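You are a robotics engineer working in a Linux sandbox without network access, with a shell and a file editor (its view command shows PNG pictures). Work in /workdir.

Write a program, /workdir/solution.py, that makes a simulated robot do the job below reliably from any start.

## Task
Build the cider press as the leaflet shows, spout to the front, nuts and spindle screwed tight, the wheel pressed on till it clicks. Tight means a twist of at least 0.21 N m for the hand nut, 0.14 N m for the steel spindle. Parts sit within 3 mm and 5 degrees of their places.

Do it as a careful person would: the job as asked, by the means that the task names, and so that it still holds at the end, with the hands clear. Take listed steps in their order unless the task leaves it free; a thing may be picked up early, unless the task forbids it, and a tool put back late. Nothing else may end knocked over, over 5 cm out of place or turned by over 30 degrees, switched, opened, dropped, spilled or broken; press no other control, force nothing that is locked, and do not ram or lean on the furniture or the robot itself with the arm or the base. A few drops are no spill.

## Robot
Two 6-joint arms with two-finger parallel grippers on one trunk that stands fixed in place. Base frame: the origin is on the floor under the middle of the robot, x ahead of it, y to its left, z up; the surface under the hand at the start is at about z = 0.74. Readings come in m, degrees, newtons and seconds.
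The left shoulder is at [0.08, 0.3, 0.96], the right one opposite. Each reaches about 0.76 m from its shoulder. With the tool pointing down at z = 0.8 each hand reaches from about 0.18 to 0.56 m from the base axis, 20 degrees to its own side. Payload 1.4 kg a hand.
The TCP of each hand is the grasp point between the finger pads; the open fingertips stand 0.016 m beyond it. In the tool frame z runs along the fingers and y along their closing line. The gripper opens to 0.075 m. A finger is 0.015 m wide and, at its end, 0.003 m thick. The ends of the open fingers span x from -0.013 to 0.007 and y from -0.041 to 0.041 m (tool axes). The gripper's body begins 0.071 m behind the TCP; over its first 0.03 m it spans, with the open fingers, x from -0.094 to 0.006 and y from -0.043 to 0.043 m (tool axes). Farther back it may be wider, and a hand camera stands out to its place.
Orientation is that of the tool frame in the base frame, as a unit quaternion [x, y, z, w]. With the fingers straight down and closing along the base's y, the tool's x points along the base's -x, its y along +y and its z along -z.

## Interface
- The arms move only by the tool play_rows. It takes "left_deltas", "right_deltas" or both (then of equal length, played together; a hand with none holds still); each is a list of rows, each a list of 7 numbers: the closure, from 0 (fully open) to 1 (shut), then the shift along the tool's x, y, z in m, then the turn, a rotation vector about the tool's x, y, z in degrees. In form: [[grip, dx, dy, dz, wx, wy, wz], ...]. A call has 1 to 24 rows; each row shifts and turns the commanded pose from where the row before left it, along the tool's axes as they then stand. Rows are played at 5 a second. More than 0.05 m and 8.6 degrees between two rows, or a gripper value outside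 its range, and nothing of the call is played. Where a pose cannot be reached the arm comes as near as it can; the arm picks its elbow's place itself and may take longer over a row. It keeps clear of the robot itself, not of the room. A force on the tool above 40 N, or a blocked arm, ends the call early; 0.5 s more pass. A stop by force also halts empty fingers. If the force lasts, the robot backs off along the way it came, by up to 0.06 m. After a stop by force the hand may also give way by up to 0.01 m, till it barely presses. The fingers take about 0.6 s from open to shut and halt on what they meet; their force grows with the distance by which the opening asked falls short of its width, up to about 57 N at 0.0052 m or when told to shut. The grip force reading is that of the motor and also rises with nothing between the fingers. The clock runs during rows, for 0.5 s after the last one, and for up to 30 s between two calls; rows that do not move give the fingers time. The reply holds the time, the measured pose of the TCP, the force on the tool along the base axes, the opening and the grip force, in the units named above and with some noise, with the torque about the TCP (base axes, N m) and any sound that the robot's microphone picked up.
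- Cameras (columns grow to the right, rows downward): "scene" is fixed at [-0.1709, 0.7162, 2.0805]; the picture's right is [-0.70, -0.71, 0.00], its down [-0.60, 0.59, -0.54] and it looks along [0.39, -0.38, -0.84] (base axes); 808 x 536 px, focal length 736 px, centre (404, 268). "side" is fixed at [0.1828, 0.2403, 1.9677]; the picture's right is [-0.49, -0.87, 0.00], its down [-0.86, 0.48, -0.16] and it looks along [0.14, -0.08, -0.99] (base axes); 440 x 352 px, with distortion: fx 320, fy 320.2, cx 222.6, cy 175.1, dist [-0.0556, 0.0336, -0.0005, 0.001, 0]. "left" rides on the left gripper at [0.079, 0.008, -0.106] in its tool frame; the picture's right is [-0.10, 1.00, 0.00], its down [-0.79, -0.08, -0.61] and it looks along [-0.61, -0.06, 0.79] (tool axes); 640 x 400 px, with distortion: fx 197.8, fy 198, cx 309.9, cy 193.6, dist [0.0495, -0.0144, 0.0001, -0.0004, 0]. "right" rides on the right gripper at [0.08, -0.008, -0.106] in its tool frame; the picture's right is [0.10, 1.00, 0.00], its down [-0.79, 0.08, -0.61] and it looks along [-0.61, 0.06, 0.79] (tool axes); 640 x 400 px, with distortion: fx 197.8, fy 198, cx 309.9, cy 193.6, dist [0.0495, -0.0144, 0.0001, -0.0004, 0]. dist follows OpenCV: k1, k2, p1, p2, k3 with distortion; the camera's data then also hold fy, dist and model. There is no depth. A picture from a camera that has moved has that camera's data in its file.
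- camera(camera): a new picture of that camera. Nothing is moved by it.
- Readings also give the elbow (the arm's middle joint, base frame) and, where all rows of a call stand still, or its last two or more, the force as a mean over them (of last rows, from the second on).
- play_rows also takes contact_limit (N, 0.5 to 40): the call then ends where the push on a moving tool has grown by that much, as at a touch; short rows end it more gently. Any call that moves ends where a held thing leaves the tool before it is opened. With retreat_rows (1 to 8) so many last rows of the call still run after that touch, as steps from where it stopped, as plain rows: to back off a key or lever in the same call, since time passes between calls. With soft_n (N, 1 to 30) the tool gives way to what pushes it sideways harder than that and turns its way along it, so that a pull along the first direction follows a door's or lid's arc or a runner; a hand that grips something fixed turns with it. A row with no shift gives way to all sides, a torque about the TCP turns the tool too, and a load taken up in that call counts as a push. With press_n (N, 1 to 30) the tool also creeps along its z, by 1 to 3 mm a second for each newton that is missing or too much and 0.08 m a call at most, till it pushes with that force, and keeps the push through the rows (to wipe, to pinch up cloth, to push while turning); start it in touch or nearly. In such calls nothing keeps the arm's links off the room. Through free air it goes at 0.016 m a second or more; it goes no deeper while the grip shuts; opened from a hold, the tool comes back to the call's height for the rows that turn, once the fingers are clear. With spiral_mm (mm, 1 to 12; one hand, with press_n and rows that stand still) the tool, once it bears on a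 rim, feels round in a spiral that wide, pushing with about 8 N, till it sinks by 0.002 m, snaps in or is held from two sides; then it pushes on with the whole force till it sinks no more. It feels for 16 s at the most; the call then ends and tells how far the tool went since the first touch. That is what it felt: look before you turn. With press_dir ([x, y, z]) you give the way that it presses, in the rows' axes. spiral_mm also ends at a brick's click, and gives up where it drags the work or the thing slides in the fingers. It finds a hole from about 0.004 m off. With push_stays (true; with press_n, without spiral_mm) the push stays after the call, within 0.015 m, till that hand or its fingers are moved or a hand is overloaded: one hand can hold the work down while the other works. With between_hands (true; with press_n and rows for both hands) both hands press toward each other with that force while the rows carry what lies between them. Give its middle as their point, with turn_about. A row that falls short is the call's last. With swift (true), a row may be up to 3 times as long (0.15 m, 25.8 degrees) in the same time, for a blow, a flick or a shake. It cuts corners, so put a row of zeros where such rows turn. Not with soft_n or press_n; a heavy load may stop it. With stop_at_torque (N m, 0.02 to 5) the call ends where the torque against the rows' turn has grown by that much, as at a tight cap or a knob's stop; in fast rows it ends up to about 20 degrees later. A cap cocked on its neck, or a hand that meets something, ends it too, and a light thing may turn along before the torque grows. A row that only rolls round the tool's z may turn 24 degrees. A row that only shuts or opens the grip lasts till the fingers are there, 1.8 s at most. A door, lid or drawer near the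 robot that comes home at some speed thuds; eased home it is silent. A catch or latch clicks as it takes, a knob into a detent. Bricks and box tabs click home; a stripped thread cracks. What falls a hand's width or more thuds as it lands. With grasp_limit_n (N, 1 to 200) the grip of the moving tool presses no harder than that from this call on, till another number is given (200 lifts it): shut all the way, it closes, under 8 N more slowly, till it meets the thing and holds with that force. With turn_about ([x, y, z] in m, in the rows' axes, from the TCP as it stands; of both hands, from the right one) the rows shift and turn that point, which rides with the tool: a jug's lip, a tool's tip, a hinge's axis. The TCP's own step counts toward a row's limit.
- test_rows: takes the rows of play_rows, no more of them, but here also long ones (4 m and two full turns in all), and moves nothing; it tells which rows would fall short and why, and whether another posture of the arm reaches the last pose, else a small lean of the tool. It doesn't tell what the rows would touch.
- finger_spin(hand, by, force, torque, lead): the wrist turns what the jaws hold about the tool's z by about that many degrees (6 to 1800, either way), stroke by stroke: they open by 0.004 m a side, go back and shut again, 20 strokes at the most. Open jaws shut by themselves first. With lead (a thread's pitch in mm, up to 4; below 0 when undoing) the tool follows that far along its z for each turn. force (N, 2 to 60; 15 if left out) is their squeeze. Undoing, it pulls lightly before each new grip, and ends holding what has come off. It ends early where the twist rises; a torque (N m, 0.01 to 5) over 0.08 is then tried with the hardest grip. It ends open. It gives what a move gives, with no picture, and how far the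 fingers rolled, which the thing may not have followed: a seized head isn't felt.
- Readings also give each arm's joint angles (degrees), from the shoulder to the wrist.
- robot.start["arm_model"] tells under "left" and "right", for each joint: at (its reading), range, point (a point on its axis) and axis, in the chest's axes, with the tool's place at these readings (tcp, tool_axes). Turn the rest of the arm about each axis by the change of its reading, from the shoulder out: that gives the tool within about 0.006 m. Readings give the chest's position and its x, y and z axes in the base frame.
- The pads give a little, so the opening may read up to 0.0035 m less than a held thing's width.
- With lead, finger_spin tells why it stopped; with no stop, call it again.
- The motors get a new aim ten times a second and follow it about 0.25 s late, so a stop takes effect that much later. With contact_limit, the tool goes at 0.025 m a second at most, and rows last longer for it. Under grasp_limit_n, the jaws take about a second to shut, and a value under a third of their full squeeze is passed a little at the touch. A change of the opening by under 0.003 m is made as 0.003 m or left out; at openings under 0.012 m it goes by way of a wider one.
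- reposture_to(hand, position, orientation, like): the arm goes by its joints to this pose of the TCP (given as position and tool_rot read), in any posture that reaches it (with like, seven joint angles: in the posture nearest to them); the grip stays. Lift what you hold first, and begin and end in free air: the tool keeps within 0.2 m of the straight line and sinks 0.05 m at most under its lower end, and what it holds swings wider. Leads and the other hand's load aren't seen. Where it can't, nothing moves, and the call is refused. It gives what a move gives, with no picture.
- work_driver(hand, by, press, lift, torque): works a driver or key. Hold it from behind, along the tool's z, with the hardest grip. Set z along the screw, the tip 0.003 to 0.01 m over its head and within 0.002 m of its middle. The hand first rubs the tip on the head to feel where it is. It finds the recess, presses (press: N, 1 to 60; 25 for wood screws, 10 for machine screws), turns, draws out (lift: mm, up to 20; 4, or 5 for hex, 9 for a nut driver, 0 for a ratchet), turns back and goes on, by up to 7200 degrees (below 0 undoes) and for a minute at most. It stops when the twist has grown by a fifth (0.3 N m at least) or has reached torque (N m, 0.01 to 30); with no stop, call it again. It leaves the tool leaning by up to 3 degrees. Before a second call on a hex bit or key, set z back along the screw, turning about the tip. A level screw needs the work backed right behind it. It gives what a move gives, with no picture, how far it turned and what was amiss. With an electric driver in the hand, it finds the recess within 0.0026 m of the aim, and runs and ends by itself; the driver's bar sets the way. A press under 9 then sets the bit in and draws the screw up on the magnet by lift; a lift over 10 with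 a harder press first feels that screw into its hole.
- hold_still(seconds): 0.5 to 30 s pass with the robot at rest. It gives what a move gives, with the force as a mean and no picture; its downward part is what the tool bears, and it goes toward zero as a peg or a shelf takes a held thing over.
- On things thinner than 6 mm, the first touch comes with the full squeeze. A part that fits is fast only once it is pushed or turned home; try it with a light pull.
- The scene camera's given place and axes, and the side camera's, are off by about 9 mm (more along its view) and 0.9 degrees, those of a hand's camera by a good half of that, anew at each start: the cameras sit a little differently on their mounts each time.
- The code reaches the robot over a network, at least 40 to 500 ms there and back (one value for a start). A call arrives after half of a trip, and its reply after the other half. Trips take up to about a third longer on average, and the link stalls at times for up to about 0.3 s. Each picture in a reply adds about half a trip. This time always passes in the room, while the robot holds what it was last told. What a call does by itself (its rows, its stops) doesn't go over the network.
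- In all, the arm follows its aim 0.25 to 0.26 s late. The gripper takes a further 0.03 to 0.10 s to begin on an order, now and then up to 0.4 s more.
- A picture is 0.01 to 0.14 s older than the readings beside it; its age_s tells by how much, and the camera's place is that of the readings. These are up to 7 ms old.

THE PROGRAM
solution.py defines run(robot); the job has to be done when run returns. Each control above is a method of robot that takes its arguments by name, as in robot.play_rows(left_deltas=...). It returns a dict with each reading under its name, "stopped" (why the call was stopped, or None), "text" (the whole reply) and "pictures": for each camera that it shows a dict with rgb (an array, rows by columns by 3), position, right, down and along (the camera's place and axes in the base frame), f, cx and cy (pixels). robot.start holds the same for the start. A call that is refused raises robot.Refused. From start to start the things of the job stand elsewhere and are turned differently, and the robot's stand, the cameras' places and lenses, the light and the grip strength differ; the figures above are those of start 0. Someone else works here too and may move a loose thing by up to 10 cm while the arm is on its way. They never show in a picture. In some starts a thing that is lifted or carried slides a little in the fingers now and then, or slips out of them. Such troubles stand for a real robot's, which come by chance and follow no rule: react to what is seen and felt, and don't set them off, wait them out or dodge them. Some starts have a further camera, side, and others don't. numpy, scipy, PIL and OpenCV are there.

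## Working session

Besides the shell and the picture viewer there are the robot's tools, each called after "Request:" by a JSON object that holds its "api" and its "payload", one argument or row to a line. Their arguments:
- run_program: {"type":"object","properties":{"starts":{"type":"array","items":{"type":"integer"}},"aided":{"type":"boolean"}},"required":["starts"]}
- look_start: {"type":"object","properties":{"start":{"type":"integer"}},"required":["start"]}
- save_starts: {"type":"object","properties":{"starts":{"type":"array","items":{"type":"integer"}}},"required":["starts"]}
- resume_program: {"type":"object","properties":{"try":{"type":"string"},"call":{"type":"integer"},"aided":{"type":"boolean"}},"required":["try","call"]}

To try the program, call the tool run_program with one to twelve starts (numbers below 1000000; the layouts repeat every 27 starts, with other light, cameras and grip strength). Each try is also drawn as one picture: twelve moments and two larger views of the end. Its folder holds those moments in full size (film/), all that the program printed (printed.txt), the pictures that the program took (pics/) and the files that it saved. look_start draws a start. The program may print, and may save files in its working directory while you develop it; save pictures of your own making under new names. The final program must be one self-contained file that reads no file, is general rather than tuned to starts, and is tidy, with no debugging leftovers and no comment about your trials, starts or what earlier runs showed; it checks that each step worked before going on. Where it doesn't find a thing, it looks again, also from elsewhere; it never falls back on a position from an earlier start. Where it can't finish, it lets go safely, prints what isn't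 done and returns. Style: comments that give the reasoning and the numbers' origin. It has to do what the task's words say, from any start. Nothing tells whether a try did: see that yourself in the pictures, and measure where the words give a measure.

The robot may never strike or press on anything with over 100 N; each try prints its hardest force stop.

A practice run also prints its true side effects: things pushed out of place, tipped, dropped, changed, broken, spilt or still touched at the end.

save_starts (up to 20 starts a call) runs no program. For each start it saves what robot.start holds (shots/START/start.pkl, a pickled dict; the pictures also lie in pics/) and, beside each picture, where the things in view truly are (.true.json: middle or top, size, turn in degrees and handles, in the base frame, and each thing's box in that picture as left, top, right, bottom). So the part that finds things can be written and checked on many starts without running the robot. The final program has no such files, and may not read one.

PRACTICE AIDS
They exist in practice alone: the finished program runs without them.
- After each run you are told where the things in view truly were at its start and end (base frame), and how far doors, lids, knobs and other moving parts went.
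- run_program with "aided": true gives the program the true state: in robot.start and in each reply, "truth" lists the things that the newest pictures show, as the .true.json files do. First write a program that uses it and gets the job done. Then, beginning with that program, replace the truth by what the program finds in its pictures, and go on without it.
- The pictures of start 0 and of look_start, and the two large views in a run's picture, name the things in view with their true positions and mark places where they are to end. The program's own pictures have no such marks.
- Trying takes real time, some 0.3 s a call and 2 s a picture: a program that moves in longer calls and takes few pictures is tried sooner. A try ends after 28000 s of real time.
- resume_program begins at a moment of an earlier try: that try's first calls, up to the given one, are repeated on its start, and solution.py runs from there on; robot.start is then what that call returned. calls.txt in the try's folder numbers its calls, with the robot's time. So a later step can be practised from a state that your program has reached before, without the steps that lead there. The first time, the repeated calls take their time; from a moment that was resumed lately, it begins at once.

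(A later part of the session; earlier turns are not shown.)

```bash
cd /workdir/dev; cat src/50_arm.py src/90_building.py
```

```text
# --------------------------------------------------------------------------------------
# An arm: where it truly is, and how to get it somewhere in spite of its soft, sticky joints.
# --------------------------------------------------------------------------------------

# Each joint pulls like a spring toward its command, in N m a degree (measured against a fixed rod).
STIFFNESS = np.radians([80.0, 80, 80, 10, 10, 10])
# A reading leads its link by up to so many degrees, on the side of the motor's torque (readings against the
# motion seen in pictures).  It shows only in the first joint, which bears no weight.
PLAY = np.array([0.14, 0, 0, 0, 0, 0])
# By how many degrees a command has to lead each joint (measured in free moves), and how much that may differ:
# a sag, its growth for each N m of weight, the friction against the way of the move, and its growth.  The
# last two are a further sag and friction that hold only near the present posture.
USUAL_DRAG = np.pad([(0, 0, 0.6, 0), (0, -0.02, 0.35, 0.12), (0.1, -0.02, 0.38, 0.11),
                     (0, -0.08, 0.62, 0.35), (0, 0, 0.9, 0.4), (0, 0, 0.94, 0.4)], ((0, 0), (0, 2)))
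DRAG_SPREAD = np.array([(0.08, 0, 0.15, 0, 0.08, 0.07), (0.2, 0.03, 0.15, 0.025, 0.17, 0.12), (0.2, 0.04, 0.15, 0.03, 0.17, 0.1)]
                       + [(0.15, 0.15, 0.2, 0.15, 0.17, 0.1)] * 3)

# What the readings do not know, each with six numbers, and how large it is to be expected: the joints'
# zeros, their bending in degrees a N m, the place of the shoulder, the camera's seat on the hand, a small
# rest that wanders with the posture, and what each joint's last move has left of its play.
ZEROS, BENDING, STAND, MOUNT, WANDER, LOOSE = (slice(k, k + 6) for k in range(0, 36, 6))
USUAL_ERRORS = np.r_[np.zeros(6), 0.06, 0.03, 0.03, 0.15, 0.15, 0.1, np.zeros(24)]
ERROR_SPREAD = np.r_[np.full(6, 2.0), 0.001, 0.05, 0.05, 0.2, 0.2, 0.15, 0.009, 0.009, 0.009, 0.7, 0.7, 0.01,
                     0.0032, 0.0032, 0.0065, 0.6, 0.6, 0.6, 0.0006, 0.0006, 0.0006, 0.14, 0.14, 0.14,
                     0.07, 0.03, 0.03, 0.08, 0.1, 0.08]


class Trouble(Exception):
    """A step did not go as planned; the text says what was seen."""


class NoWay(Trouble):
    """No move was found that does a step, which trying again will hardly change."""


class BadHold(Trouble):
    """A part is held in a way in which it does not get to its place."""


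def droop(hand, joints, mass, middle):
    """How far a command has to stand off the tool to bear a mass with its middle at this point."""
    links = frames(hand, joints)
    wound = frames(hand, joints + joint_torques(links, middle, 9.81 * mass * UP) / STIFFNESS)
    return size((wound[-1] - links[-1])[..., :3, 3])


class Arm:
    def __init__(self, robot, hand):
        self.robot, self.hand = robot, hand
        self.errors = USUAL_ERRORS.copy()
        self.drag, self.drag_cov = USUAL_DRAG.copy(), DRAG_SPREAD[:, :, None] ** 2 * np.eye(6)
        self.held, self.grip, self.opening, self.sounds = None, None, WIDEST, ""
        self.command = np.zeros(6)
        # Till the table has been looked over, the hand stays above the rods, the tallest things on it.
        self.floor = TABLE_Z + ROD_TOP * MM
        self.note(robot.start)
        self.mount = inverse(self.read) @ Picture(robot.start["pictures"][hand]).pose
        self.command = self.joints = joints_for(hand, self.read)

    # ---- Where the arm is.

    def note(self, reply):
        self.read = pose_of(Rotation.from_quat(reply[self.hand + "_tool_rot"]), reply[self.hand + "_position"])
        motors = joints_for(self.hand, self.read)
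        self.joints = motors - PLAY * np.tanh((self.command - motors) / 0.12)
        self.width, self.reply = reply[self.hand + "_width"], reply
        self.sounds += str(reply.get("heard", ""))

    def is_empty(self):
        """Whether the fingers have shut on nothing.  The pan's rim, the thinnest thing, still reads over a millimetre."""
        return self.width < 0.0005

    def cargo(self):
        """The held part's shape with its pose in the tool's axes, or None."""
        return self.held and (self.held.kind.shape, self.held.pose)

    def load(self, links):
        """Joint torques that carry the held part."""
        if self.held is None:
            return 0.0
        middle = (links[-1] @ self.held.pose @ (*self.held.kind.shape.middle, 1))[..., :3]
        return joint_torques(links, middle, 9.81 * self.held.kind.mass * UP)

    def _bent(self, joints, errors):
        links = frames(self.hand, joints)
        return errors[..., ZEROS] + errors[..., LOOSE] + errors[..., BENDING] * (own_weight(links) - self.load(links))

    def _stand(self, errors):
        return shoulder(self.hand) @ from_step(errors[..., STAND]) @ inverse(shoulder(self.hand))

    def links(self, joints=None, errors=None):
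        """True poses of the links and, last, of the tool."""
        joints, errors = self.joints if joints is None else joints, self.errors if errors is None else errors
        stand = self._stand(errors)
        links = [stand @ link for link in frames(self.hand, joints + self._bent(joints, errors))]
        return links[:-1] + [links[-1] @ from_step(errors[..., WANDER])]

    def tool(self, joints=None, errors=None):
        return self.links(joints, errors)[-1]

    def camera(self, joints=None, errors=None):
        errors = self.errors if errors is None else errors
        return self.tool(joints, errors) @ self.mount @ from_step(errors[..., MOUNT])

    def joints_to(self, tool):
        """Readings at which the tool truly has this pose."""
        true = joints_for(self.hand, inverse(self._stand(self.errors)) @ tool @ inverse(from_step(self.errors[WANDER])))
        return true - self._bent(true - self.errors[ZEROS], self.errors)

    def outline(self, joints=None, width=None):
        """The arm as a scene, to keep clear of and to hide what lies behind it."""
        links = self.links(joints)
        blobs = [part for middle, radius in zip(balls_at(links) / MM, BALLS[:, 4])
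                 for part in rod(radius, -radius, radius, HIDDEN, shift(*middle), sides=6)]
        return [(hand_shape(round((width or self.width) / MM)), links[-1]), (Shape(blobs), np.eye(4))]

    # ---- Moving.

    def pin(self, pose=None):
        """Make the command known.  Rows only add to it, and it is changed unreported where they fall short."""
        pose = frames(self.hand, self.command)[-1] if pose is None else pose
        try:
            reply = self.robot.reposture_to(hand=self.hand, position=pose[:3, 3].tolist(),
                                            orientation=Rotation.from_matrix(pose[:3, :3]).as_quat().tolist(),
                                            like=list(self.reply[self.hand + "_joint angles"]))
        except self.robot.Refused:
            return
        self.command = joints_for(self.hand, pose)
        self.note(reply)

    def halt(self):
        """Stay where the arm has got to, and go on bearing what it holds."""
        self.pin(frames(self.hand, self.rest(self.joints))[-1])

    def play(self, commands, openings=None, **options):
        """Send joint commands as rows, split where they would pass the limits of a row."""
        rows = []
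        for command, opening in zip(commands, openings or itertools.repeat(self.opening)):
            command = np.clip(command, np.maximum(LOW, [-180, -180, STRAIGHT + 3, -180, -180, -180]), HIGH)
            for count in itertools.count(1):
                poses = frames(self.hand, np.linspace(self.command, command, count + 1))[-1]
                steps = to_step(inverse(poses[:-1]) @ poses[1:])
                if size(steps[:, :3]).max() < 0.049 and size(steps[:, 3:]).max() < 8.5:
                    break
            rows += [[1 - opening / WIDEST, *step] for step in steps.tolist()]
            self.command, self.opening = command, opening
        for chunk in np.array_split(rows, -(-len(rows) // 24)):
            reply = self.robot.play_rows(**{self.hand + "_deltas": chunk.tolist()}, **options)
            self.note(reply)
            if reply["stopped"]:
                self.halt()
                raise Trouble(f"the {self.hand} arm was stopped: {reply['stopped']}")

    def _drag_terms(self, joints, way):
        links = frames(self.hand, joints)
        weight = own_weight(links) - self.load(links)
        return np.stack(np.broadcast_arrays(1.0, weight, way, way * np.abs(weight), 1.0, way), -1)

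    def aim(self, joints, way=0, press=0.0, along=-UP, at=(0, 0, PAD)):
        """Command that moves each joint the given way to these angles, or with way 0 holds it there.

        To press with some newtons at a point of the tool, each joint is wound up by its own share; else the wrist
        would just give way.
        """
        links = frames(self.hand, joints)
        point = (links[-1] @ (*at, 1))[..., :3]
        wound = self.load(links) + joint_torques(links, point, np.asarray(press)[..., None, None] * along)
        return joints + (self._drag_terms(joints, way) * self.drag).sum(-1) + wound / STIFFNESS

    def rest(self, joints, press=0.0):
        """Command to end a call with at these angles.

        The robot takes itself for blocked where that stands 0.045 m off the tool, so a heavy part is left partly to friction.
        """
        links = frames(self.hand, joints)
        off = size((frames(self.hand, self.aim(joints, 0, press))[-1] - links[-1])[:3, 3])
        return self.aim(joints, -np.sign(self.load(links)) * np.clip((off - 0.037) / 0.02, 0, 0.7), press)

    def _leave_posture(self, degrees):
        kept = np.r_[np.ones(4), np.full(2, np.exp(-degrees / 40 - 0.03))]
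        self.drag = self.drag * kept
        self.drag_cov = self.drag_cov * np.outer(kept, kept) + DRAG_SPREAD[:, :, None] ** 2 * np.diag(1 - kept ** 2)

    def _learn(self, way, short):
        """Correct the drag of the joints that went some way and fell short by this much; a Kalman step for each."""
        terms = self._drag_terms(self.joints, way) * np.abs(way)[:, None]
        tie = np.einsum("jab,jb->ja", self.drag_cov, terms)
        # With the elbow nearly straight the robot does not follow its rows joint by joint.
        scatter = 0.22 * (1 + (24 / max(self.joints[2] - STRAIGHT, 1)) ** 4)
        gain = tie / ((tie * terms).sum(1, keepdims=True) + scatter ** 2)
        self.drag = self.drag + gain * np.clip(short, -0.6, 0.6)[:, None]
        self.drag_cov = self.drag_cov - gain[:, :, None] * tie[:, None]

    def _rows_through(self, stops, pace):
        """Joint angles for each row on the way through these postures, easing in and out."""
        stops = np.vstack([self.joints, stops])
        tools = frames(self.hand, stops)[-1]
        turns = np.abs(np.diff(stops, axis=0))
        length = np.maximum.reduce([size(np.diff(tools[:, :3, 3], axis=0)) / 0.04, turns[:, :3].max(1) / 5.5,
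                                    size(to_step(inverse(tools[:-1]) @ tools[1:])[:, 3:]) / 7, turns.max(1) / 8])
        reached = np.r_[0, np.cumsum(length / pace + 1e-6)]
        count = int(reached[-1] + 1 + min(reached[-1], 1.5))
        speed = np.minimum(np.minimum(np.arange(count) + 1.5, count - np.arange(count)), 2.5)
        return np.stack([np.interp(np.cumsum(speed) / speed.sum() * reached[-1], reached, joint) for joint in stops.T], 1)

    def follow(self, stops, pace=1.0, free=True, opening=None, urge=0.0, press=0.0):
        """Go through these postures and rest at the last.  In free air, learn from what is missing there."""
        path, start = self._rows_through(stops, pace), self.joints
        change = np.diff(np.vstack([start, path]), axis=0)
        ways = np.sign(change) * (np.abs(change) > 0.004)
        self._leave_posture(np.abs(change).sum())
        commands = self.aim(path, ways, press) + urge * ways
        self.opening = self.opening if opening is None else opening
        # The last command stands for two more rows, in which the arm catches up.
        rows = np.minimum(np.arange(len(path) + 2), len(path) - 1)
        for call in np.array_split(rows, 1 + len(rows) // 22):
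            self.play([*commands[call], self.rest(path[call[-1]], press)])
        if free:
            # How far each joint went since it last turned round.
            run = np.abs(change * np.cumprod(ways[::-1] == ways[-1], 0)[::-1]).sum(0)
            went = (run > 1) | ((self.joints - start) * ways[-1] > 0.12) & (len(stops) == 1)
            self._learn(ways[-1] * went, path[-1] + urge * ways[-1] - self.joints)

    def line(self, tool, start=None):
        """Postures on a straight way of the tool to this pose."""
        start = self.tool() if start is None else start
        step = to_step(inverse(start) @ tool)
        count = 1 + int(size(step[:3]) / 0.012 + size(step[3:]) / 6)
        return self.joints_to(start @ from_step(step * np.linspace(0, 1, count + 1)[1:, None]))

    def slopes(self, point, joints=None):
        """How a degree of each joint shifts a point of the tool."""
        links = self.links(joints)
        axes, places = joint_axes(links)
        return np.radians(np.cross(axes, apply(links[-1], point) - places)).T

    def raised(self, tool, point, height):
        """The tool's pose once the shoulder alone has lifted a point of it by this height."""
        joints = self.joints_to(tool)
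        return self.tool(joints + height / self.slopes(point, joints)[2, 1] * (np.arange(6) == 1))

    def toward(self, tool, point, within, slack, lenience):
        """The posture that brings a point of the tool near enough to where this pose has it.

        Any joint that moves stops up to a quarter of a degree off, so as few as can be are moved.  The
        wrist stays where it is when it is near, and the large joints make up for it.  The shoulder stays
        if it would change the height by less than `slack`.  All these limits grow with `lenience`.
        """
        within, slack, near = within * lenience, slack * lenience, np.array([0, 0, 0, 0.7, 0.6, 0.5]) * min(lenience ** 3, 3)
        goal = self.joints_to(tool)
        slopes = self.slopes(point, goal)
        change = np.where(np.abs(goal - self.joints) < near, self.joints - goal, 0)
        change[:3] = -np.linalg.solve(slopes[:, :3], slopes @ change)
        wanted = goal + change - self.joints
        # What a turn of the elbow does across the shoulder's arc; along it the shoulder makes up for it.
        along = slopes[:, 1] @ slopes[:, 2] / size(slopes[:, 1]) ** 2
        if abs(wanted[2]) * size(slopes[:, 2] - along * slopes[:, 1]) < within:
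            wanted[1:3] = wanted[1] + along * wanted[2], 0
        wanted[:2] *= np.abs(wanted[:2]) * size(slopes.T[:2]) > (within, slack)
        return self.joints + wanted

    def settle(self, tool, within, point=(0, 0, 0), slack=None, tries=6, free=True, lenience=1.0):
        """Correct till a point of the tool is near enough.  Returns whether the arm had to move."""
        urge = np.zeros(6)
        for done in range(tries):
            start = self.joints
            goal = self.toward(tool, point, within, slack or within, lenience + 0.1 * done)
            if (goal == start).all():
                return done > 0
            self.follow([goal], free=free, urge=urge)
            # It takes more to break a joint loose than to keep it going.
            urge = (urge + 0.15) * (np.abs(self.joints - start) < np.minimum(0.4 * np.abs(goal - start), 0.12))
        return True

    def push(self, forces, joints=None):
        """Press down by these forces, one for each row, and come to rest without any."""
        joints = self.joints if joints is None else joints
        self.play([*self.aim(np.tile(joints, (len(forces), 1)), 0, forces), self.rest(joints)])

    def set_fingers(self, opening, **options):
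        """Open or shut at rest.  The last row gives the fingers time to arrive."""
        self.play([self.rest(self.joints)] * 3, [self.opening, opening, opening], **options)
# --------------------------------------------------------------------------------------
# The job, step by step as on the leaflet.
# --------------------------------------------------------------------------------------

# A part with this much play or more is set onto the axis of the press by sight.
ROOMY = 0.0009
# How many mishaps one part may have before the job is given up.
PATIENCE = 10


class Builder(Screwer):
    def plan(self):
        """The seats in the leaflet's order.  Heights follow from the parts' sizes, the lead-ins from their edges."""
        base = self.base
        pan, ring, hoop, beam, spindle = (self.world.all_of(kind)[0] for kind in (PAN, RING, HOOP, BEAM, SPINDLE))
        # The hoop takes the top 12 mm of the staves.
        hoop_z = SLOT_FLOOR + STAVE_TOP - 12
        # The pan's spout goes between two pins 16 mm high, then its bowl between four studs 9 mm high.
        return [Seat(PAN, base, shift(z=PLATE_TOP), entry=16, lip=9, free=2, play=2),
                Seat(RING, pan, shift(z=PAN_FLOOR), entry=8, free=2.5, play=0.9),
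                *(Seat(STAVE, ring, turn_z(45 * k) @ shift(60.4, 0, SLOT_FLOOR) @ turn_z(90), entry=16, free=8, sway=2)
                  for k in range(8)),
                Seat(HOOP, ring, shift(z=hoop_z), entry=12, free=3, play=3),
                Seat(RAM, hoop, shift(z=BOSS_TOP - PAN_FLOOR - hoop_z), entry=101, free=3, play=3),
                Seat(BEAM, base, shift(z=SHOULDER_Z) @ turn_z(90), entry=ROD_TOP - SHOULDER_Z, free=3),
                # A nut slides 10.5 mm down its rod before it bites, the spindle 25.5 mm down its hole.
                *(Seat(NUT, base, shift(0, y, ROD_TOP - 10.5), entry=11.2, spins=True,
                       thread=Thread(1.25, SHOULDER_Z + BEAM_TOP, 0.21)) for y in (-ROD_Y, ROD_Y)),
                Seat(SPINDLE, beam, shift(z=BEAM_TOP - 25.5), entry=25.5, free=5, spins=True,
                     thread=Thread(1.75, PLATE_TOP + BOSS_TOP + RAM_TOP + 1, 0.14)),
                Seat(WHEEL, spindle, shift(z=66.7), entry=11.6, free=3, spins=True)]

    def order_staves(self):
        """Sort the staves' seats so that none bars the way to a later one.

        The order is found from its end: last comes the seat that is easiest with all the others filled.
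        """
        seats = [seat for seat in self.seats if seat.kind is STAVE]
        first = self.seats.index(seats[0])
        takes = np.array([[self.site_of(stave, seats[0], arm).cost for arm in self.arms] for stave in self.world.all_of(STAVE)])
        while seats:
            last = min(seats, key=lambda seat: self.costs_to(
                seat, takes, self.world.scene() + [(STAVE.shape, other.pose()) for other in seats if other is not seat]).mean())
            seats.remove(last)
            self.seats[first + len(seats)] = last
        self.report(" ".join("%d" % (round(yaw_of(seat.relative) / 45 - 2) % 8) for seat in self.seats if seat.kind is STAVE), None, None, self.arms[0])

    def drift(self, thing):
        """How far a part is off the axis of the press.  The pan shares its own with the ring that sits in it."""
        parts = [thing, *self.world.all_of(RING)] if thing.kind is PAN else [thing]
        return np.mean([self.off_axis(part.pose) for part in parts], 0)

    def drag_pan(self, pan):
        """Drag the pan, with all that stands in it, onto the axis: by its spout, with a pull that grows till it slides."""
        (grips, holds), scene = holds_of(SPOUT), self.world.scene([pan]) + [(BOWL.shape, pan.pose)]
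        site = min((Site(arm, SPOUT, pan.pose, 0, scene) for arm in self.arms), key=lambda site: site.cost.min())
        if not np.isfinite(site.cost.min()):
            raise NoWay("no hand gets at the spout")
        arm, hold = site.arm, site.cost.argmin()
        self.reach_for(pan, arm, grips[hold], holds[hold])
        self.shut_on(pan, arm)
        self.report("drag %s tilt %.0f cost %.1f" % (arm.hand, lean_of(arm.tool() @ turn_x(180)), site.cost.min()), None, None, arm)
        way, seen_at, middle = -self.drift(pan), arm.tool(), (inverse(arm.tool()) @ pan.pose)[:3, 3]
        goal = arm.joints_to(moved(arm.tool(), way))
        turns = np.sign(goal - arm.joints)
        # The pull is aimed through the pan's middle.  Once that slides, it goes about 5 mm for each further newton.
        for pull in np.arange(0, 9, 0.2):
            arm.play([arm.aim(goal, turns, pull, unit(way), middle)] * 2)
            if size((arm.tool() - seen_at)[:3] @ (0, 0, PAD, 1)) > 0.0005:
                self.world.loosen(pan, 2 * CREEP)
                self.look(arm)
                seen_at = arm.tool()
                self.report("pull %.1f %s" % (pull, self.drift(pan) / MM), pan, None, arm)
                if -self.drift(pan) @ unit(way) < 0.0005:
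                    break
        arm.push([0])
        self.back_off(arm)

    def true_up(self, kind):
        """See whether a seated part has crept near the 3 mm that are allowed, and if so centre it."""
        seat = next(seat for seat in self.seats if seat.kind is kind)
        for tries_left in (3, 2, 1, 0):
            self.world.loosen(seat.thing, 2 * CREEP)
            list(itertools.islice(self.views_of(seat.thing.middle(), 0.23, []), 2))
            self.report("drift %s %s" % (kind.name, self.drift(seat.thing) / MM), seat.thing, None, self.arms[0])
            # Pictures tell it to better than a millimetre.
            if size(self.drift(seat.thing)) < 0.0017 or not tries_left:
                break
            try:
                if kind is PAN:
                    self.drag_pan(seat.thing)
                else:
                    self.fetch([seat.thing], seat)
                    self.centre(seat.thing, seat)
                    self.let_go(seat.thing, seat)
            except NoWay:
                if not seat.thing.seated:
                    raise
                break
        if size(self.drift(seat.thing)) > 0.003:
            print(f"The {kind.name} stays {size(self.drift(seat.thing)) / MM:.1f} mm off the axis.")

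    def fit(self, seat):
        """Bring a part into its seat, from whatever state an earlier mishap has left it in."""
        if seat.thing is None or not (seat.thing.seated and seat.has(seat.thing)):
            loose = [each for each in self.world.all_of(seat.kind) if not each.seated]
            begun = [each for each in loose if each.holder or seat.has(each) or size(seat.misfit(each)[:3]) < 0.03]
            thing = self.fetch(begun[:1] or loose, seat)
            if not seat.has(thing):
                thing.holder.sounds = ""
                self.carry_to(thing, seat)
                self.insert(thing, seat)
            if seat.play >= ROOMY:
                self.centre(thing, seat)
            if seat.kind is WHEEL:
                self.press_home(thing, seat)
            self.let_go(thing, seat)
        if seat.thread:
            self.screw(seat.thing, seat.thread, seat.failures)
        # Putting things into the pan shifts it.  It is set right for the hoop, and all again while there is still room.
        if seat is [each for each in self.seats if each.kind is STAVE][-1]:
            self.true_up(PAN)
        for kind in (PAN, HOOP, RAM) if seat.kind is RAM else ():
            self.true_up(kind)
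        if seat.kind is RING:
            self.order_staves()
        seat.done = True

    def lose(self, thing):
        """Guess where a thing has landed that has left the fingers: in a place that it was just over, or on the table."""
        seat, thing.lost = self.next_seat(), True
        for pose, on in [thing.origin] + ([(seat.pose(), seat.on)] if seat else []):
            off = thing.middle() - apply(pose, thing.kind.shape.middle)
            if size(off[:2]) < 0.02 and off[2] < 0.05:
                return self.world.put(thing, pose, ASKEW, on=on)
        self.world.put(thing, moved(thing.kind.rests[0], thing.middle() * [1, 1, 0] + TABLE_Z * UP), ROLLING)
        thing.fallen = True

    def recover(self):
        """Find out what the hands still hold, and get them clear."""
        for arm in self.arms:
            arm.note(arm.robot.hold_still(seconds=1))
            if arm.held is not None and arm.is_empty():
                self.lose(arm.held)
            if not self.is_parked(arm):
                self.get_clear(arm)

    def look_for_strays(self):
        """Find the things that pictures have not shown in their places.  Staves are loose till the hoop is on."""
        hoop, = self.world.all_of(HOOP)
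        for thing in self.world.things:
            loose = not thing.seated or (thing.kind is STAVE and not hoop.seated)
            if thing.holder is None and thing is not self.base and (thing.lost or (loose and thing.misses > 1)):
                self.find(thing)
        for seat in self.seats:
            seat.done = seat.done and seat.thing.seated

    def build(self):
        troubled = False
        while seat := self.next_seat():
            try:
                if troubled:
                    self.recover()
                self.look_for_strays()
                self.fit(seat := self.next_seat())
                troubled = False
            except self.mishaps as trouble:
                print(f"While fitting the {seat.kind.name}: {trouble}.")
                troubled, seat.regrip = True, isinstance(trouble, BadHold)
                seat.failures += 3 if isinstance(trouble, NoWay) else 1
                if seat.failures > PATIENCE:
                    raise

    def leave(self):
        """Put down what is still held, and take the hands away."""
        for arm, attempt in itertools.product(self.arms, range(3)):
                if attempt and (arm.held is not None or not self.is_parked(arm)):
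                    self.recover()
                if arm.held is not None:
                    (self.put_aside if attempt < 2 else self.lay_down)(arm.held)
                self.park(arm)


def run(robot):
    builder = Builder(robot)
    try:
        builder.survey()
        builder.seats = builder.plan()
        builder.build()
        print("The cider press is built.")
    except Exception as trouble:
        # Whatever it was, the hands still have to be emptied and taken away.
        left = [seat.kind.name for seat in builder.seats if not seat.done]
        print(f"Given up: {trouble}.  Not done: {', '.join(left) or 'all of it'}.")
    builder.leave()
```

```bash
cd /workdir/dev; cat src/87_fetching.py; ls ../runs | tail -15; tail -60 ../runs/058_start428/log.txt; tail -50 ../runs/058_start434/log.txt
```

```text
# --------------------------------------------------------------------------------------
# Getting a part into a hand with a hold that suits its seat: at once, after setting it down
# elsewhere, from the other hand, or after drawing it within reach.
# --------------------------------------------------------------------------------------

# What a second grip counts for, on top of the costs of its postures.
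DETOUR = 3.0
# Where a fingertip sinks in behind the wall of a ring, or behind the wheel's rim between two spokes, in mm.
HOOKS = {RING: turn_z(np.arange(0, 360, 5)) @ (40, 0, 18, 1), HOOP: turn_z(np.arange(0, 360, 5)) @ (40, 0, 15.5, 1),
         WHEEL: turn_z(np.arange(30, 360, 60)) @ (25, 0, 7, 1)}


def hook_of(thing, way):
    """Where a fingertip sinks in to draw a thing this way: 2 mm deep and 10 mm behind its near wall, or else its far edge."""
    if thing.kind in HOOKS and lean_of(thing.pose) < 5:
        return max(apply(thing.pose, HOOKS[thing.kind][:, :3] * MM), key=lambda tip: tip @ way)
    axes = np.array([way, np.cross(UP, way), UP])
    along, across, up = axes @ (apply(thing.pose, thing.kind.shape.cloud) - thing.middle()).T
    edge = (along - up + 2 * np.abs(across)).argmin()
    return thing.middle() + (along[edge] - 0.01, 0, up[edge] - 0.002) @ axes


class Fetcher(Handler):
    def has_room(self, thing, pose, gap):
        """Whether a thing can lie at this pose: on the table, and this far from all else."""
        points = apply(pose, thing.kind.shape.cloud)
        return ((points[:, :2] @ self.table[:, :2].T + self.table[:, 2]).max() < 0.01
                and gaps_to(points, self.world.scene([thing]), gap).min() > gap)

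    def stopovers(self, thing, takes, gives):
        """Seats in which a thing can wait: free slots of the ring for a stave, then places on the table with room."""
        if thing.kind is STAVE:
            yield from (seat for seat in self.seats if seat.kind is STAVE and not any(map(seat.has, self.world.all_of(STAVE)))
                        and seat is not self.next_seat())
        spots = self.rng.uniform((0.25, -0.6, TABLE_Z), (0.6, 0.75, TABLE_Z), (1500, 3))
        # Both arms that are to work there should find it at a handy distance, about 0.36 m.
        far = sum(np.min([np.abs(size((spots - shoulder(site.arm.hand)[:3, 3])[:, :2]) - 0.36) for site in sites], 0) ** 2
                  for sites in (takes, gives))
        # A thing that has fallen over may also be laid down again as it lies, but better turned.
        rests = [thing.kind.rests[0]] + [fall for fall in thing.kind.falls if abs(lean_of(fall) - lean_of(thing.place())) < 10]
        poses = moved(turn_z(self.rng.uniform(0, 360, len(spots))) @ self.rng.choice(rests, len(spots)), spots)
        order = np.argsort(far + self.rng.uniform(0, 0.01, len(spots)))
        for pose in itertools.islice((pose for pose in poses[order] if self.has_room(thing, pose, 0.02)), 30):
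            yield Seat(thing.kind, self.base, scaled(inverse(self.base.pose) @ pose, 1 / MM), entry=12)

    def by_stopover(self, thing, takes, gives):
        """The best way to set a thing down for another hold: its cost, and what does it."""
        kind, scene, ways = thing.kind, self.world.scene([thing]), [(np.inf, None, None, None)]
        for stop in self.stopovers(thing, takes, gives):
            leaves = [Site(take.arm, kind, stop.pose(), kind.rise, scene, np.isfinite(take.cost)) for take in takes]
            if any(np.isfinite(leave.cost.min()) for leave in leaves):
                onward = min((Site(give.arm, kind, stop.pose(), kind.rise, scene, np.isfinite(give.cost)).cost + give.cost).min()
                             for give in gives)
                ways += [((take.cost + leave.cost).min() + onward, take, leave, stop) for take, leave in zip(takes, leaves)]
        cost, take, leave, stop = min(ways, key=lambda way: way[0])

        def do():
            self.take(thing, take, (take.cost + leave.cost).argmin())
            self.set_down(thing, stop)

        return cost + DETOUR, do

    def set_down(self, thing, seat):
        arm = thing.holder
        self.carry_to(thing, seat)
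        if seat in self.seats:
            self.insert(thing, seat)
            self.let_go(thing, seat)
            thing.seated = False
            return
        self.look_at_held(thing)
        arm.follow(arm.line(seat.pose(-0.002) @ inverse(thing.pose)), 0.12, free=False)
        off = (thing.place() - seat.pose())[:3, 3]
        if off[2] > 0.006:
            raise Trouble(f"the {thing.kind.name} did not come down to the table")
        self.world.put(thing, moved(seat.pose(), off * [1, 1, 0]), SET_DOWN if lean_of(seat.pose()) < 5 else ROLLING)
        self.back_off(arm)
        self.look(arm)

    def offers(self, thing, take, give):
        """Promising ways to hold a thing out to the other hand: a rough cost, the hold, and the posture."""
        (grips, holds), giver, count = holds_of(thing.kind), take.arm, 60
        seconds = self.rng.permutation(np.argsort(give.cost)[:min(np.isfinite(give.cost).sum(), 150)])[:60]
        wanted = (self.rng.choice(thing.kind.alike, (2, len(seconds))) @ holds[seconds]).reshape(-1, 4, 4)
        body, scene = (-0.02, 0, -0.08, 1), self.world.scene([thing])
        for grip, _ in itertools.product(thing.kind.grips, range(5)):
            first = np.where(grips == grip, take.cost + self.rng.uniform(0, 3, len(holds)), np.inf).argmin()
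            if grips[first] is grip and np.isfinite(take.cost[first]):
                tools = leaning(self.rng.uniform((0.3, -0.1, 0.98), (0.44, 0.1, 1.12), (count, 3)),
                                -SIDE[giver.hand] * self.rng.uniform(10, 100, count), self.rng.uniform(30, 110, count),
                                self.rng.uniform(-110, 110, count))
                joints, carried = giver.joints_to(tools), (thing.kind.shape, inverse(holds[first]))
                # The hands' bodies need room, and the part's weight should not swing it between the pads.
                crowded = 12 * np.exp(-(size(wanted @ body - holds[first] @ body) / 0.1) ** 2)
                others = strain(joints_for(give.arm.hand, (tools @ carried[1])[:, None] @ wanted))
                lever = np.cross(apply(carried[1], thing.kind.shape.middle), tools[:, 2, :3])[:, 1]
                own = take.cost[first] + strain(joints) + 150 * thing.kind.mass * np.abs(lever)
                rough = own + (others + crowded + np.tile(give.cost[seconds], 2)).min(1)
                k = rough.argmin()
                if np.isfinite(rough[k]) and clearance(giver, joints[[k]], grip.width, scene, 0.02, carried)[0] > 1:
                    yield rough[k], own[k], take, first, joints[k], give

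    def by_hand(self, thing, takes, gives):
        """The best way to pass a thing from one hand to the other: its cost, and what does it."""
        kind, (grips, holds), best = thing.kind, holds_of(thing.kind), (np.inf,)
        offers = [offer for take in takes for give in gives if take.arm is not give.arm
                  for offer in self.offers(thing, take, give)]
        for _, own, take, first, joints, give in sorted(offers, key=lambda offer: offer[0])[:40]:
            pose = take.arm.tool(joints) @ inverse(holds[first])
            if own + give.cost.min() < best[0]:
                cost = own + self.meeting(thing, pose, take.arm, joints, grips[first], give)[0]
                best = min(best, (cost, take, first, pose, give), key=lambda way: way[0])

        def do():
            _, take, first, pose, give = best
            giver = take.arm
            self.take(thing, take, first)
            turn = kind.alike[size(to_step(thing.pose @ kind.alike @ holds[first])[:, 3:]).argmin()]
            self.park(give.arm)
            self.go(giver, giver.joints_to(pose @ inverse(thing.pose @ turn)))
            self.look_at_held(thing)
            cost, retake, second = self.meeting(thing, thing.place(), giver, giver.joints, giver.grip, give)
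            if not np.isfinite(cost):
                raise Trouble(f"the other hand cannot get at the {kind.name}")
            self.take(thing, retake, second)

        return best[0] + DETOUR, do

    def meeting(self, thing, pose, giver, joints, grip, give):
        """Cost, site and hold for taking a thing out of a hand, which has to open and draw back afterwards."""
        scene = self.world.scene([thing]) + giver.outline(joints, grip.width) + giver.outline(joints, grip.opening)[:1] \
            + giver.outline(giver.joints_to(giver.tool(joints) @ shift(z=-STANDOFF)), grip.opening)
        retake = Site(give.arm, thing.kind, pose, 0, scene, np.isfinite(give.cost))
        costs = retake.cost + give.cost
        return costs.min(), retake, costs.argmin()

    def pulls(self, thing, arm):
        """Free ways to draw a flat thing toward an arm, the longest first: the shift, and the tool's pose in its frame."""
        scene, heading, count = self.world.scene([thing]), heading_to(arm.hand, thing.middle()), 400
        # What stands higher than a nut on its side would rather tip than slide.
        if apply(thing.pose, thing.kind.shape.corners)[:, 2].max() > TABLE_Z + 0.035:
            return
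        for length, aside in itertools.product((0.11, 0.08, 0.05), (0, -15, 15, -30, 30, -45, 45)):
            pull = -length * turn_z(heading + aside)[:3, 0]
            if not all(self.has_room(thing, moved(thing.pose, part * pull), 0.008) for part in (0.5, 0.75, 1)):
                continue
            tip, tilts = hook_of(thing, unit(pull)), self.rng.uniform(40, 68, count)
            tools = leaning(tip, heading + self.rng.uniform(-15, 15, count), tilts, self.rng.uniform(-110, 110, count)) \
                @ shift(z=-FINGER[0, 0] * MM)
            costs = 0.25 * tilts
            for by in (0.025 * UP, *np.linspace(0, pull, 8) - 0.002 * UP):
                joints = arm.joints_to(moved(tools, by))
                costs = costs + strain(joints) + np.where(clearance(arm, joints, 0, scene) > 0.8, 0, np.inf)
            if np.isfinite(costs.min()):
                yield pull, inverse(thing.pose) @ tools[costs.argmin()]

    def draw_near(self, thing):
        """Draw a flat thing that is out of reach toward a shoulder, with the shut fingers laid over an edge of it."""
        arm = min(self.arms, key=lambda arm: size(thing.middle() - shoulder(arm.hand)[:3, 3]))
        pull, hook = next(self.pulls(thing, arm), (None, None))
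        if pull is None:
            raise NoWay(f"the {thing.kind.name} is out of reach")
        self.report("hook tilt %.0f pull %s" % (lean_of(thing.pose @ hook @ turn_x(180)), pull), None, None, arm)
        self.park(self.world.other(arm))
        self.go(arm, arm.joints_to(moved(thing.pose @ hook, 0.025 * UP)), 0)
        self.look(arm)
        arm.follow(arm.line(thing.pose @ hook), 0.15, free=False)
        start, tool = thing.pose, arm.tool()
        arm.follow([arm.joints], free=False, press=3)
        arm.follow(arm.line(moved(tool, pull), tool), 0.2, free=False, press=3)
        drawn = (arm.tool() - tool)[:3, 3] * [1, 1, 0]
        arm.follow(arm.line(moved(arm.tool(), 0.04 * UP)), 0.3, free=False)
        self.world.put(thing, moved(start, drawn), (0.012, 0.012, 0.0001, 0.05, 0.05, 12))
        self.look(arm)
        if not thing.confirmed():
            self.find(thing)

    def put_aside(self, thing):
        """Set a held thing down wherever it can be."""
        take, kind, scene = InHand(thing), thing.kind, self.world.scene([thing])
        for stop in self.stopovers(thing, [take], [take]):
            if np.isfinite(Site(take.arm, kind, stop.pose(), kind.rise, scene, np.isfinite(take.cost)).cost.min()):
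                return self.set_down(thing, stop)
        raise NoWay(f"there is no place to set the {kind.name} down")

    def lay_down(self, thing):
        """The last resort: lower a held thing onto whatever is under it, and let go there."""
        arm = thing.holder
        for _ in range(40):
            before = arm.tool()
            arm.follow(arm.line(moved(before, -0.012 * UP)), 0.2, free=False)
            if (before - arm.tool())[2, 3] < 0.004:
                break
        self.world.put(thing, thing.place(), ROLLING)
        self.back_off(arm)

    def site_of(self, thing, seat, arm, chosen=None):
        """Where an arm takes a thing.  One that is in its seat already is only just lifted."""
        if thing.holder is arm:
            return InHand(thing)
        rise = 0.002 if seat.has(thing) else thing.kind.rise
        return Site(arm, thing.kind, thing.pose, rise, self.world.scene([thing]), chosen)

    def missed_later(self, things, seat):
        """For each of some like things, what it costs to fill the other seats of their kind without it."""
        later = [other for other in self.seats if other.kind is seat.kind and other is not seat and not other.done]
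        if len(things) == 1 or not later:
            return dict.fromkeys(things, 0)
        takes, table = np.array([[self.site_of(thing, seat, arm).cost for arm in self.arms] for thing in things]), []
        for k, other in enumerate(later):
            scene = self.world.scene() + [(seat.kind.shape, before.pose()) for before in [seat] + later[:k]]
            # The later a seat comes, the fewer things will still stand in each other's way.
            table.append(self.costs_to(other, takes, scene) * 0.85 ** (k + 1))
        tables = [np.delete(table, k, 1) for k in range(len(things))]
        return {thing: rest[linear_sum_assignment(rest)].sum() for thing, rest in zip(things, tables)}

    def costs_to(self, seat, takes, scene):
        """The cost of bringing each of some things to a seat, given that of taking it for each arm and hold."""
        gives = np.array([seat.site(arm, scene).cost for arm in self.arms])
        return np.minimum((takes + gives).min((1, 2)), min(gives.min(), 100) + 3 * DETOUR)

    def fetch(self, things, seat):
        """Take one of these like things with a hold that suits the seat.  Returns it."""
        kind, later = things[0].kind, self.missed_later(things, seat)
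        for _ in range(5):
            arms = [things[0].holder] if things[0].holder else self.arms
            gives = [seat.site(arm, self.world.scene(things[:len(things) == 1])) for arm in self.arms]
            gives, ways = [give for give in gives if np.isfinite(give.cost.min())], [(np.inf, np.inf, None, None)]
            if not gives:
                raise NoWay(f"the place of the {kind.name} is out of reach")
            for thing, give in itertools.product(things, [give for give in gives if give.arm in arms]):
                take = self.site_of(thing, seat, give.arm, np.isfinite(give.cost))
                # After a mishap another hold may do better, and one that has just failed is given up.
                costs = take.cost + give.cost + self.rng.uniform(0, min(seat.failures, 3), len(take.cost))
                costs += np.inf if thing.holder is not None and seat.regrip else 0
                ways.append((costs.min() + later[thing], costs.min(), thing,
                             functools.partial(self.take, thing, take, costs.argmin())))
            _, cost, thing, do = min(ways, key=lambda way: way[0])
            self.report("direct %s %.1f" % (kind.name, cost), None, None, self.arms[0])
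            if cost > AWKWARD and not (seat.has(things[0]) and np.isfinite(cost)):
                sites = {thing: [self.site_of(thing, seat, arm) for arm in arms] for thing in things}
                handy = min(things, key=lambda thing: min(site.cost.min() for site in sites[thing]) + later[thing])
                takes = [site for site in sites[handy] if np.isfinite(site.cost.min())]
                detours = (self.by_hand, self.by_stopover) if kind in (STAVE, BEAM) else (self.by_stopover, self.by_hand)
                for detour in detours if takes else ():
                    other = detour(handy, takes, gives)
                    self.report("%s %.1f" % (detour.__name__, other[0]), None, None, self.arms[0])
                    if other[0] < cost:
                        (cost, do), thing = other, handy
                    if cost < 2 * AWKWARD:
                        break
                if np.isinf(cost):
                    thing, do = handy, functools.partial(self.put_aside if handy.holder else self.draw_near, handy)
            seat.thing, seat.regrip, things = thing, False, [thing]
            do()
            if thing.holder is not None:
                return thing
        raise NoWay(f"no hold was found for the {kind.name}")
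055_start406
056_start406
057_start423
058_start427
058_start428
058_start430
058_start432
058_start433
058_start434
058_start435
058_start437
058_start441
058_start445
058_start447
058_start450
  #525 r cam 1.6mm 0.21° (0.2s) bas97/71 sta*45/35 sta31/16
  #527 r cam 0.5mm 0.12° (0.2s) bas98/70 sta*69/39
    hover 527 [0.9 -0.4 20.8 | -0.9 1.4 -0.5] F [-0.4  0.4  0.6] w9.0 m69/39  
    down 528 [-1.7 -0.6 13.1 | -1.3 2.1 -0.4] F [ 0.4 -0.3 -1. ] w9.0 m69/39  
    down 529 [-1.1 -0.3 9.3 | -1.6 1.7 0.0] F [-2.4 -1.1 -1.3] w9.0 m69/39  
    down 530 [-1.2 1.1 7.1 | -0.1 0.2 -0.1] F [ 0.8  1.7 -1. ] w9.0 m69/39  
  #531 r cam 1.7mm 0.30° (0.2s) bas100/73 sta*80/22 sta9/21
    look 531 [23.3 19.6 3.9 | 13.3 -14.7 -0.8] F [ 0.8  1.7 -1. ] w9.0 m80/22  
  #534 r cam 0.4mm 0.15° (0.2s) bas98/72 sta*61/22
  #537 l cam 1.5mm 0.13° (0.2s) bas86/193 sta*40/136
    cross 537 [23.2 20.4 22.3 | 14.3 -15.5 -0.2] F [-0.2 -0.1 -0.1] w74.9 m40/136  
  #541 l cam 2.2mm 0.23° (0.3s) bas95/46 sta*35/118
    cross 541 [23.4 20.3 22.9 | 14.2 -15.5 -0.2] F [-0.2 -0.5  0.5] w74.9 m35/118  
  #545 r cam 0.5mm 0.08° (0.2s) bas94/71 sta*67/47
While fitting the stave: the stave cannot be brought to its place as it is held.
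== snap t0545 call 545 t 992.8
-- fit 8 stave call 550 t 1003.8
    direct stave inf 550  F [1.1 0.8 1.4] w74.9   
    by_hand inf 550  F [1.1 0.8 1.4] w74.9   
    by_stopover inf 550  F [1.1 0.8 1.4] w74.9   
While fitting the stave: there is no place to set the stave down.
== snap t0550 call 550 t 1003.8
-- fit 8 stave call 553 t 1009.0
    direct stave inf 553  F [0.8 0.8 1.1] w74.9   
    by_hand inf 553  F [0.8 0.8 1.1] w74.9   
    by_stopover inf 553  F [0.8 0.8 1.1] w74.9   
While fitting the stave: there is no place to set the stave down.
== snap t0553 call 553 t 1009.0
-- fit 8 stave call 556 t 1014.5
    direct stave inf 556  F [0.9 0.8 1.3] w74.9   
    by_hand inf 556  F [0.9 0.8 1.3] w74.9   
    by_stopover inf 556  F [0.9 0.8 1.3] w74.9   
While fitting the stave: there is no place to set the stave down.
== snap t0556 call 556 t 1014.5
-- fit 8 stave call 559 t 1019.8
    direct stave inf 559  F [0.8 0.6 1.1] w74.9   
    by_hand inf 559  F [0.8 0.6 1.1] w74.9   
    by_stopover inf 559  F [0.8 0.6 1.1] w74.9   
While fitting the stave: there is no place to set the stave down.
Traceback (most recent call last):
  File "/workdir/dev/full.py", line 38, in go_on
    try: b.build();print('BUILT')
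         ~~~~~~~^^
  File "/workdir/dev/sol.py", line 2866, in build
    self.fit(seat := self.next_seat())
    ~~~~~~~~^^^^^^^^^^^^^^^^^^^^^^^^^^
  File "/workdir/dev/full.py", line 11, in fit
    _fit(b,seat)
    ~~~~^^^^^^^^
  File "/workdir/dev/sol.py", line 2809, in fit
    thing = self.fetch(begun[:1] or loose, seat)
  File "/workdir/dev/sol.py", line 2617, in fetch
    do()
    ~~^^
  File "/workdir/dev/sol.py", line 2546, in put_aside
    raise NoWay(f"there is no place to set the {kind.name} down")
sol.NoWay: there is no place to set the stave down
== snap t0559 call 559 t 1019.8
== snap t0562 call 562 t 1025.4
RESULT done 8 failures [(8, 'stave', 13)] time 1449 wait 1064 robot 1064 calls 581
!! call 1146 play_rows heard None stopped stopped in row 11 (right hand): the arm was blocked; the commanded pose is now the measured one
While fitting the beam: the right arm was stopped: stopped in row 11 (right hand): the arm was blocked; the commanded pose is now the measured one.
== snap t1147 call 1147 t 2093.2
-- fit 12 beam call 1151 t 2100.3
    direct beam 6.4 1151  F [-0.1 -0.1 -0.1] w45.9   
    take beam right grip 6 tilt 112 at [0.56 0.08 1.  ] None
!! call 1153 play_rows heard None stopped stopped in row 15 (right hand): the arm was blocked; the commanded pose is now the measured one
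While fitting the beam: the right arm was stopped: stopped in row 15 (right hand): the arm was blocked; the commanded pose is now the measured one.
== snap t1154 call 1154 t 2107.0
!! call 1158 play_rows heard None stopped stopped in row 10 (right hand): the arm was blocked; the commanded pose is now the measured one
While fitting the beam: the right arm was stopped: stopped in row 10 (right hand): the arm was blocked; the commanded pose is now the measured one.
== snap t1159 call 1159 t 2115.5
!! call 1163 play_rows heard None stopped stopped in row 10 (right hand): the arm was blocked; the commanded pose is now the measured one
While fitting the beam: the right arm was stopped: stopped in row 10 (right hand): the arm was blocked; the commanded pose is now the measured one.
== snap t1164 call 1164 t 2123.9
!! call 1168 play_rows heard None stopped stopped in row 10 (right hand): the arm was blocked; the commanded pose is now the measured one
While fitting the beam: the right arm was stopped: stopped in row 10 (right hand): the arm was blocked; the commanded pose is now the measured one.
== snap t1169 call 1169 t 2132.4
!! call 1173 play_rows heard None stopped stopped in row 10 (right hand): the arm was blocked; the commanded pose is now the measured one
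While fitting the beam: the right arm was stopped: stopped in row 10 (right hand): the arm was blocked; the commanded pose is now the measured one.
Traceback (most recent call last):
  File "/workdir/dev/full.py", line 38, in go_on
    try: b.build();print('BUILT')
         ~~~~~~~^^
  File "/workdir/dev/sol.py", line 2864, in build
    self.recover()
    ~~~~~~~~~~~~^^
  File "/workdir/dev/full.py", line 16, in recover
    snap(b,'t%04d'%b.arms[0].robot.n);_recover(b)
                                      ~~~~~~~~^^^
  File "/workdir/dev/sol.py", line 2847, in recover
    self.get_clear(arm)
    ~~~~~~~~~~~~~~^^^^^
  File "/workdir/dev/sol.py", line 1848, in get_clear
    arm.follow(arm.line(arm.tool(joints[room.argmax()])), 0.2, free=False)
    ~~~~~~~~~~^^^^^^^^^^^^^^^^^^^^^^^^^^^^^^^^^^^^^^^^^^^^^^^^^^^^^^^^^^^^
  File "/workdir/dev/devrun.py", line 119, in follow
    try: return _follow(self,stops,*a,**k)
                ~~~~~~~^^^^^^^^^^^^^^^^^^^
  File "/workdir/dev/sol.py", line 1003, in follow
    self.play([*commands[call], self.rest(path[call[-1]], press)])
    ~~~~~~~~~^^^^^^^^^^^^^^^^^^^^^^^^^^^^^^^^^^^^^^^^^^^^^^^^^^^^^
  File "/workdir/dev/sol.py", line 938, in play
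    raise Trouble(f"the {self.hand} arm was stopped: {reply['stopped']}")
sol.Trouble: the right arm was stopped: stopped in row 10 (right hand): the arm was blocked; the commanded pose is now the measured one
== snap t1174 call 1174 t 2140.9
!! call 1178 play_rows heard None stopped stopped in row 11 (right hand): the arm was blocked; the commanded pose is now the measured one
== snap t1179 call 1179 t 2149.9
!! call 1183 play_rows heard None stopped stopped in row 10 (right hand): the arm was blocked; the commanded pose is now the measured one
RESULT done 12 failures [(9, 'stave', 5), (11, 'ram', 2), (12, 'beam', 11)] time 2920 wait 2443 robot 2158 calls 1184
```

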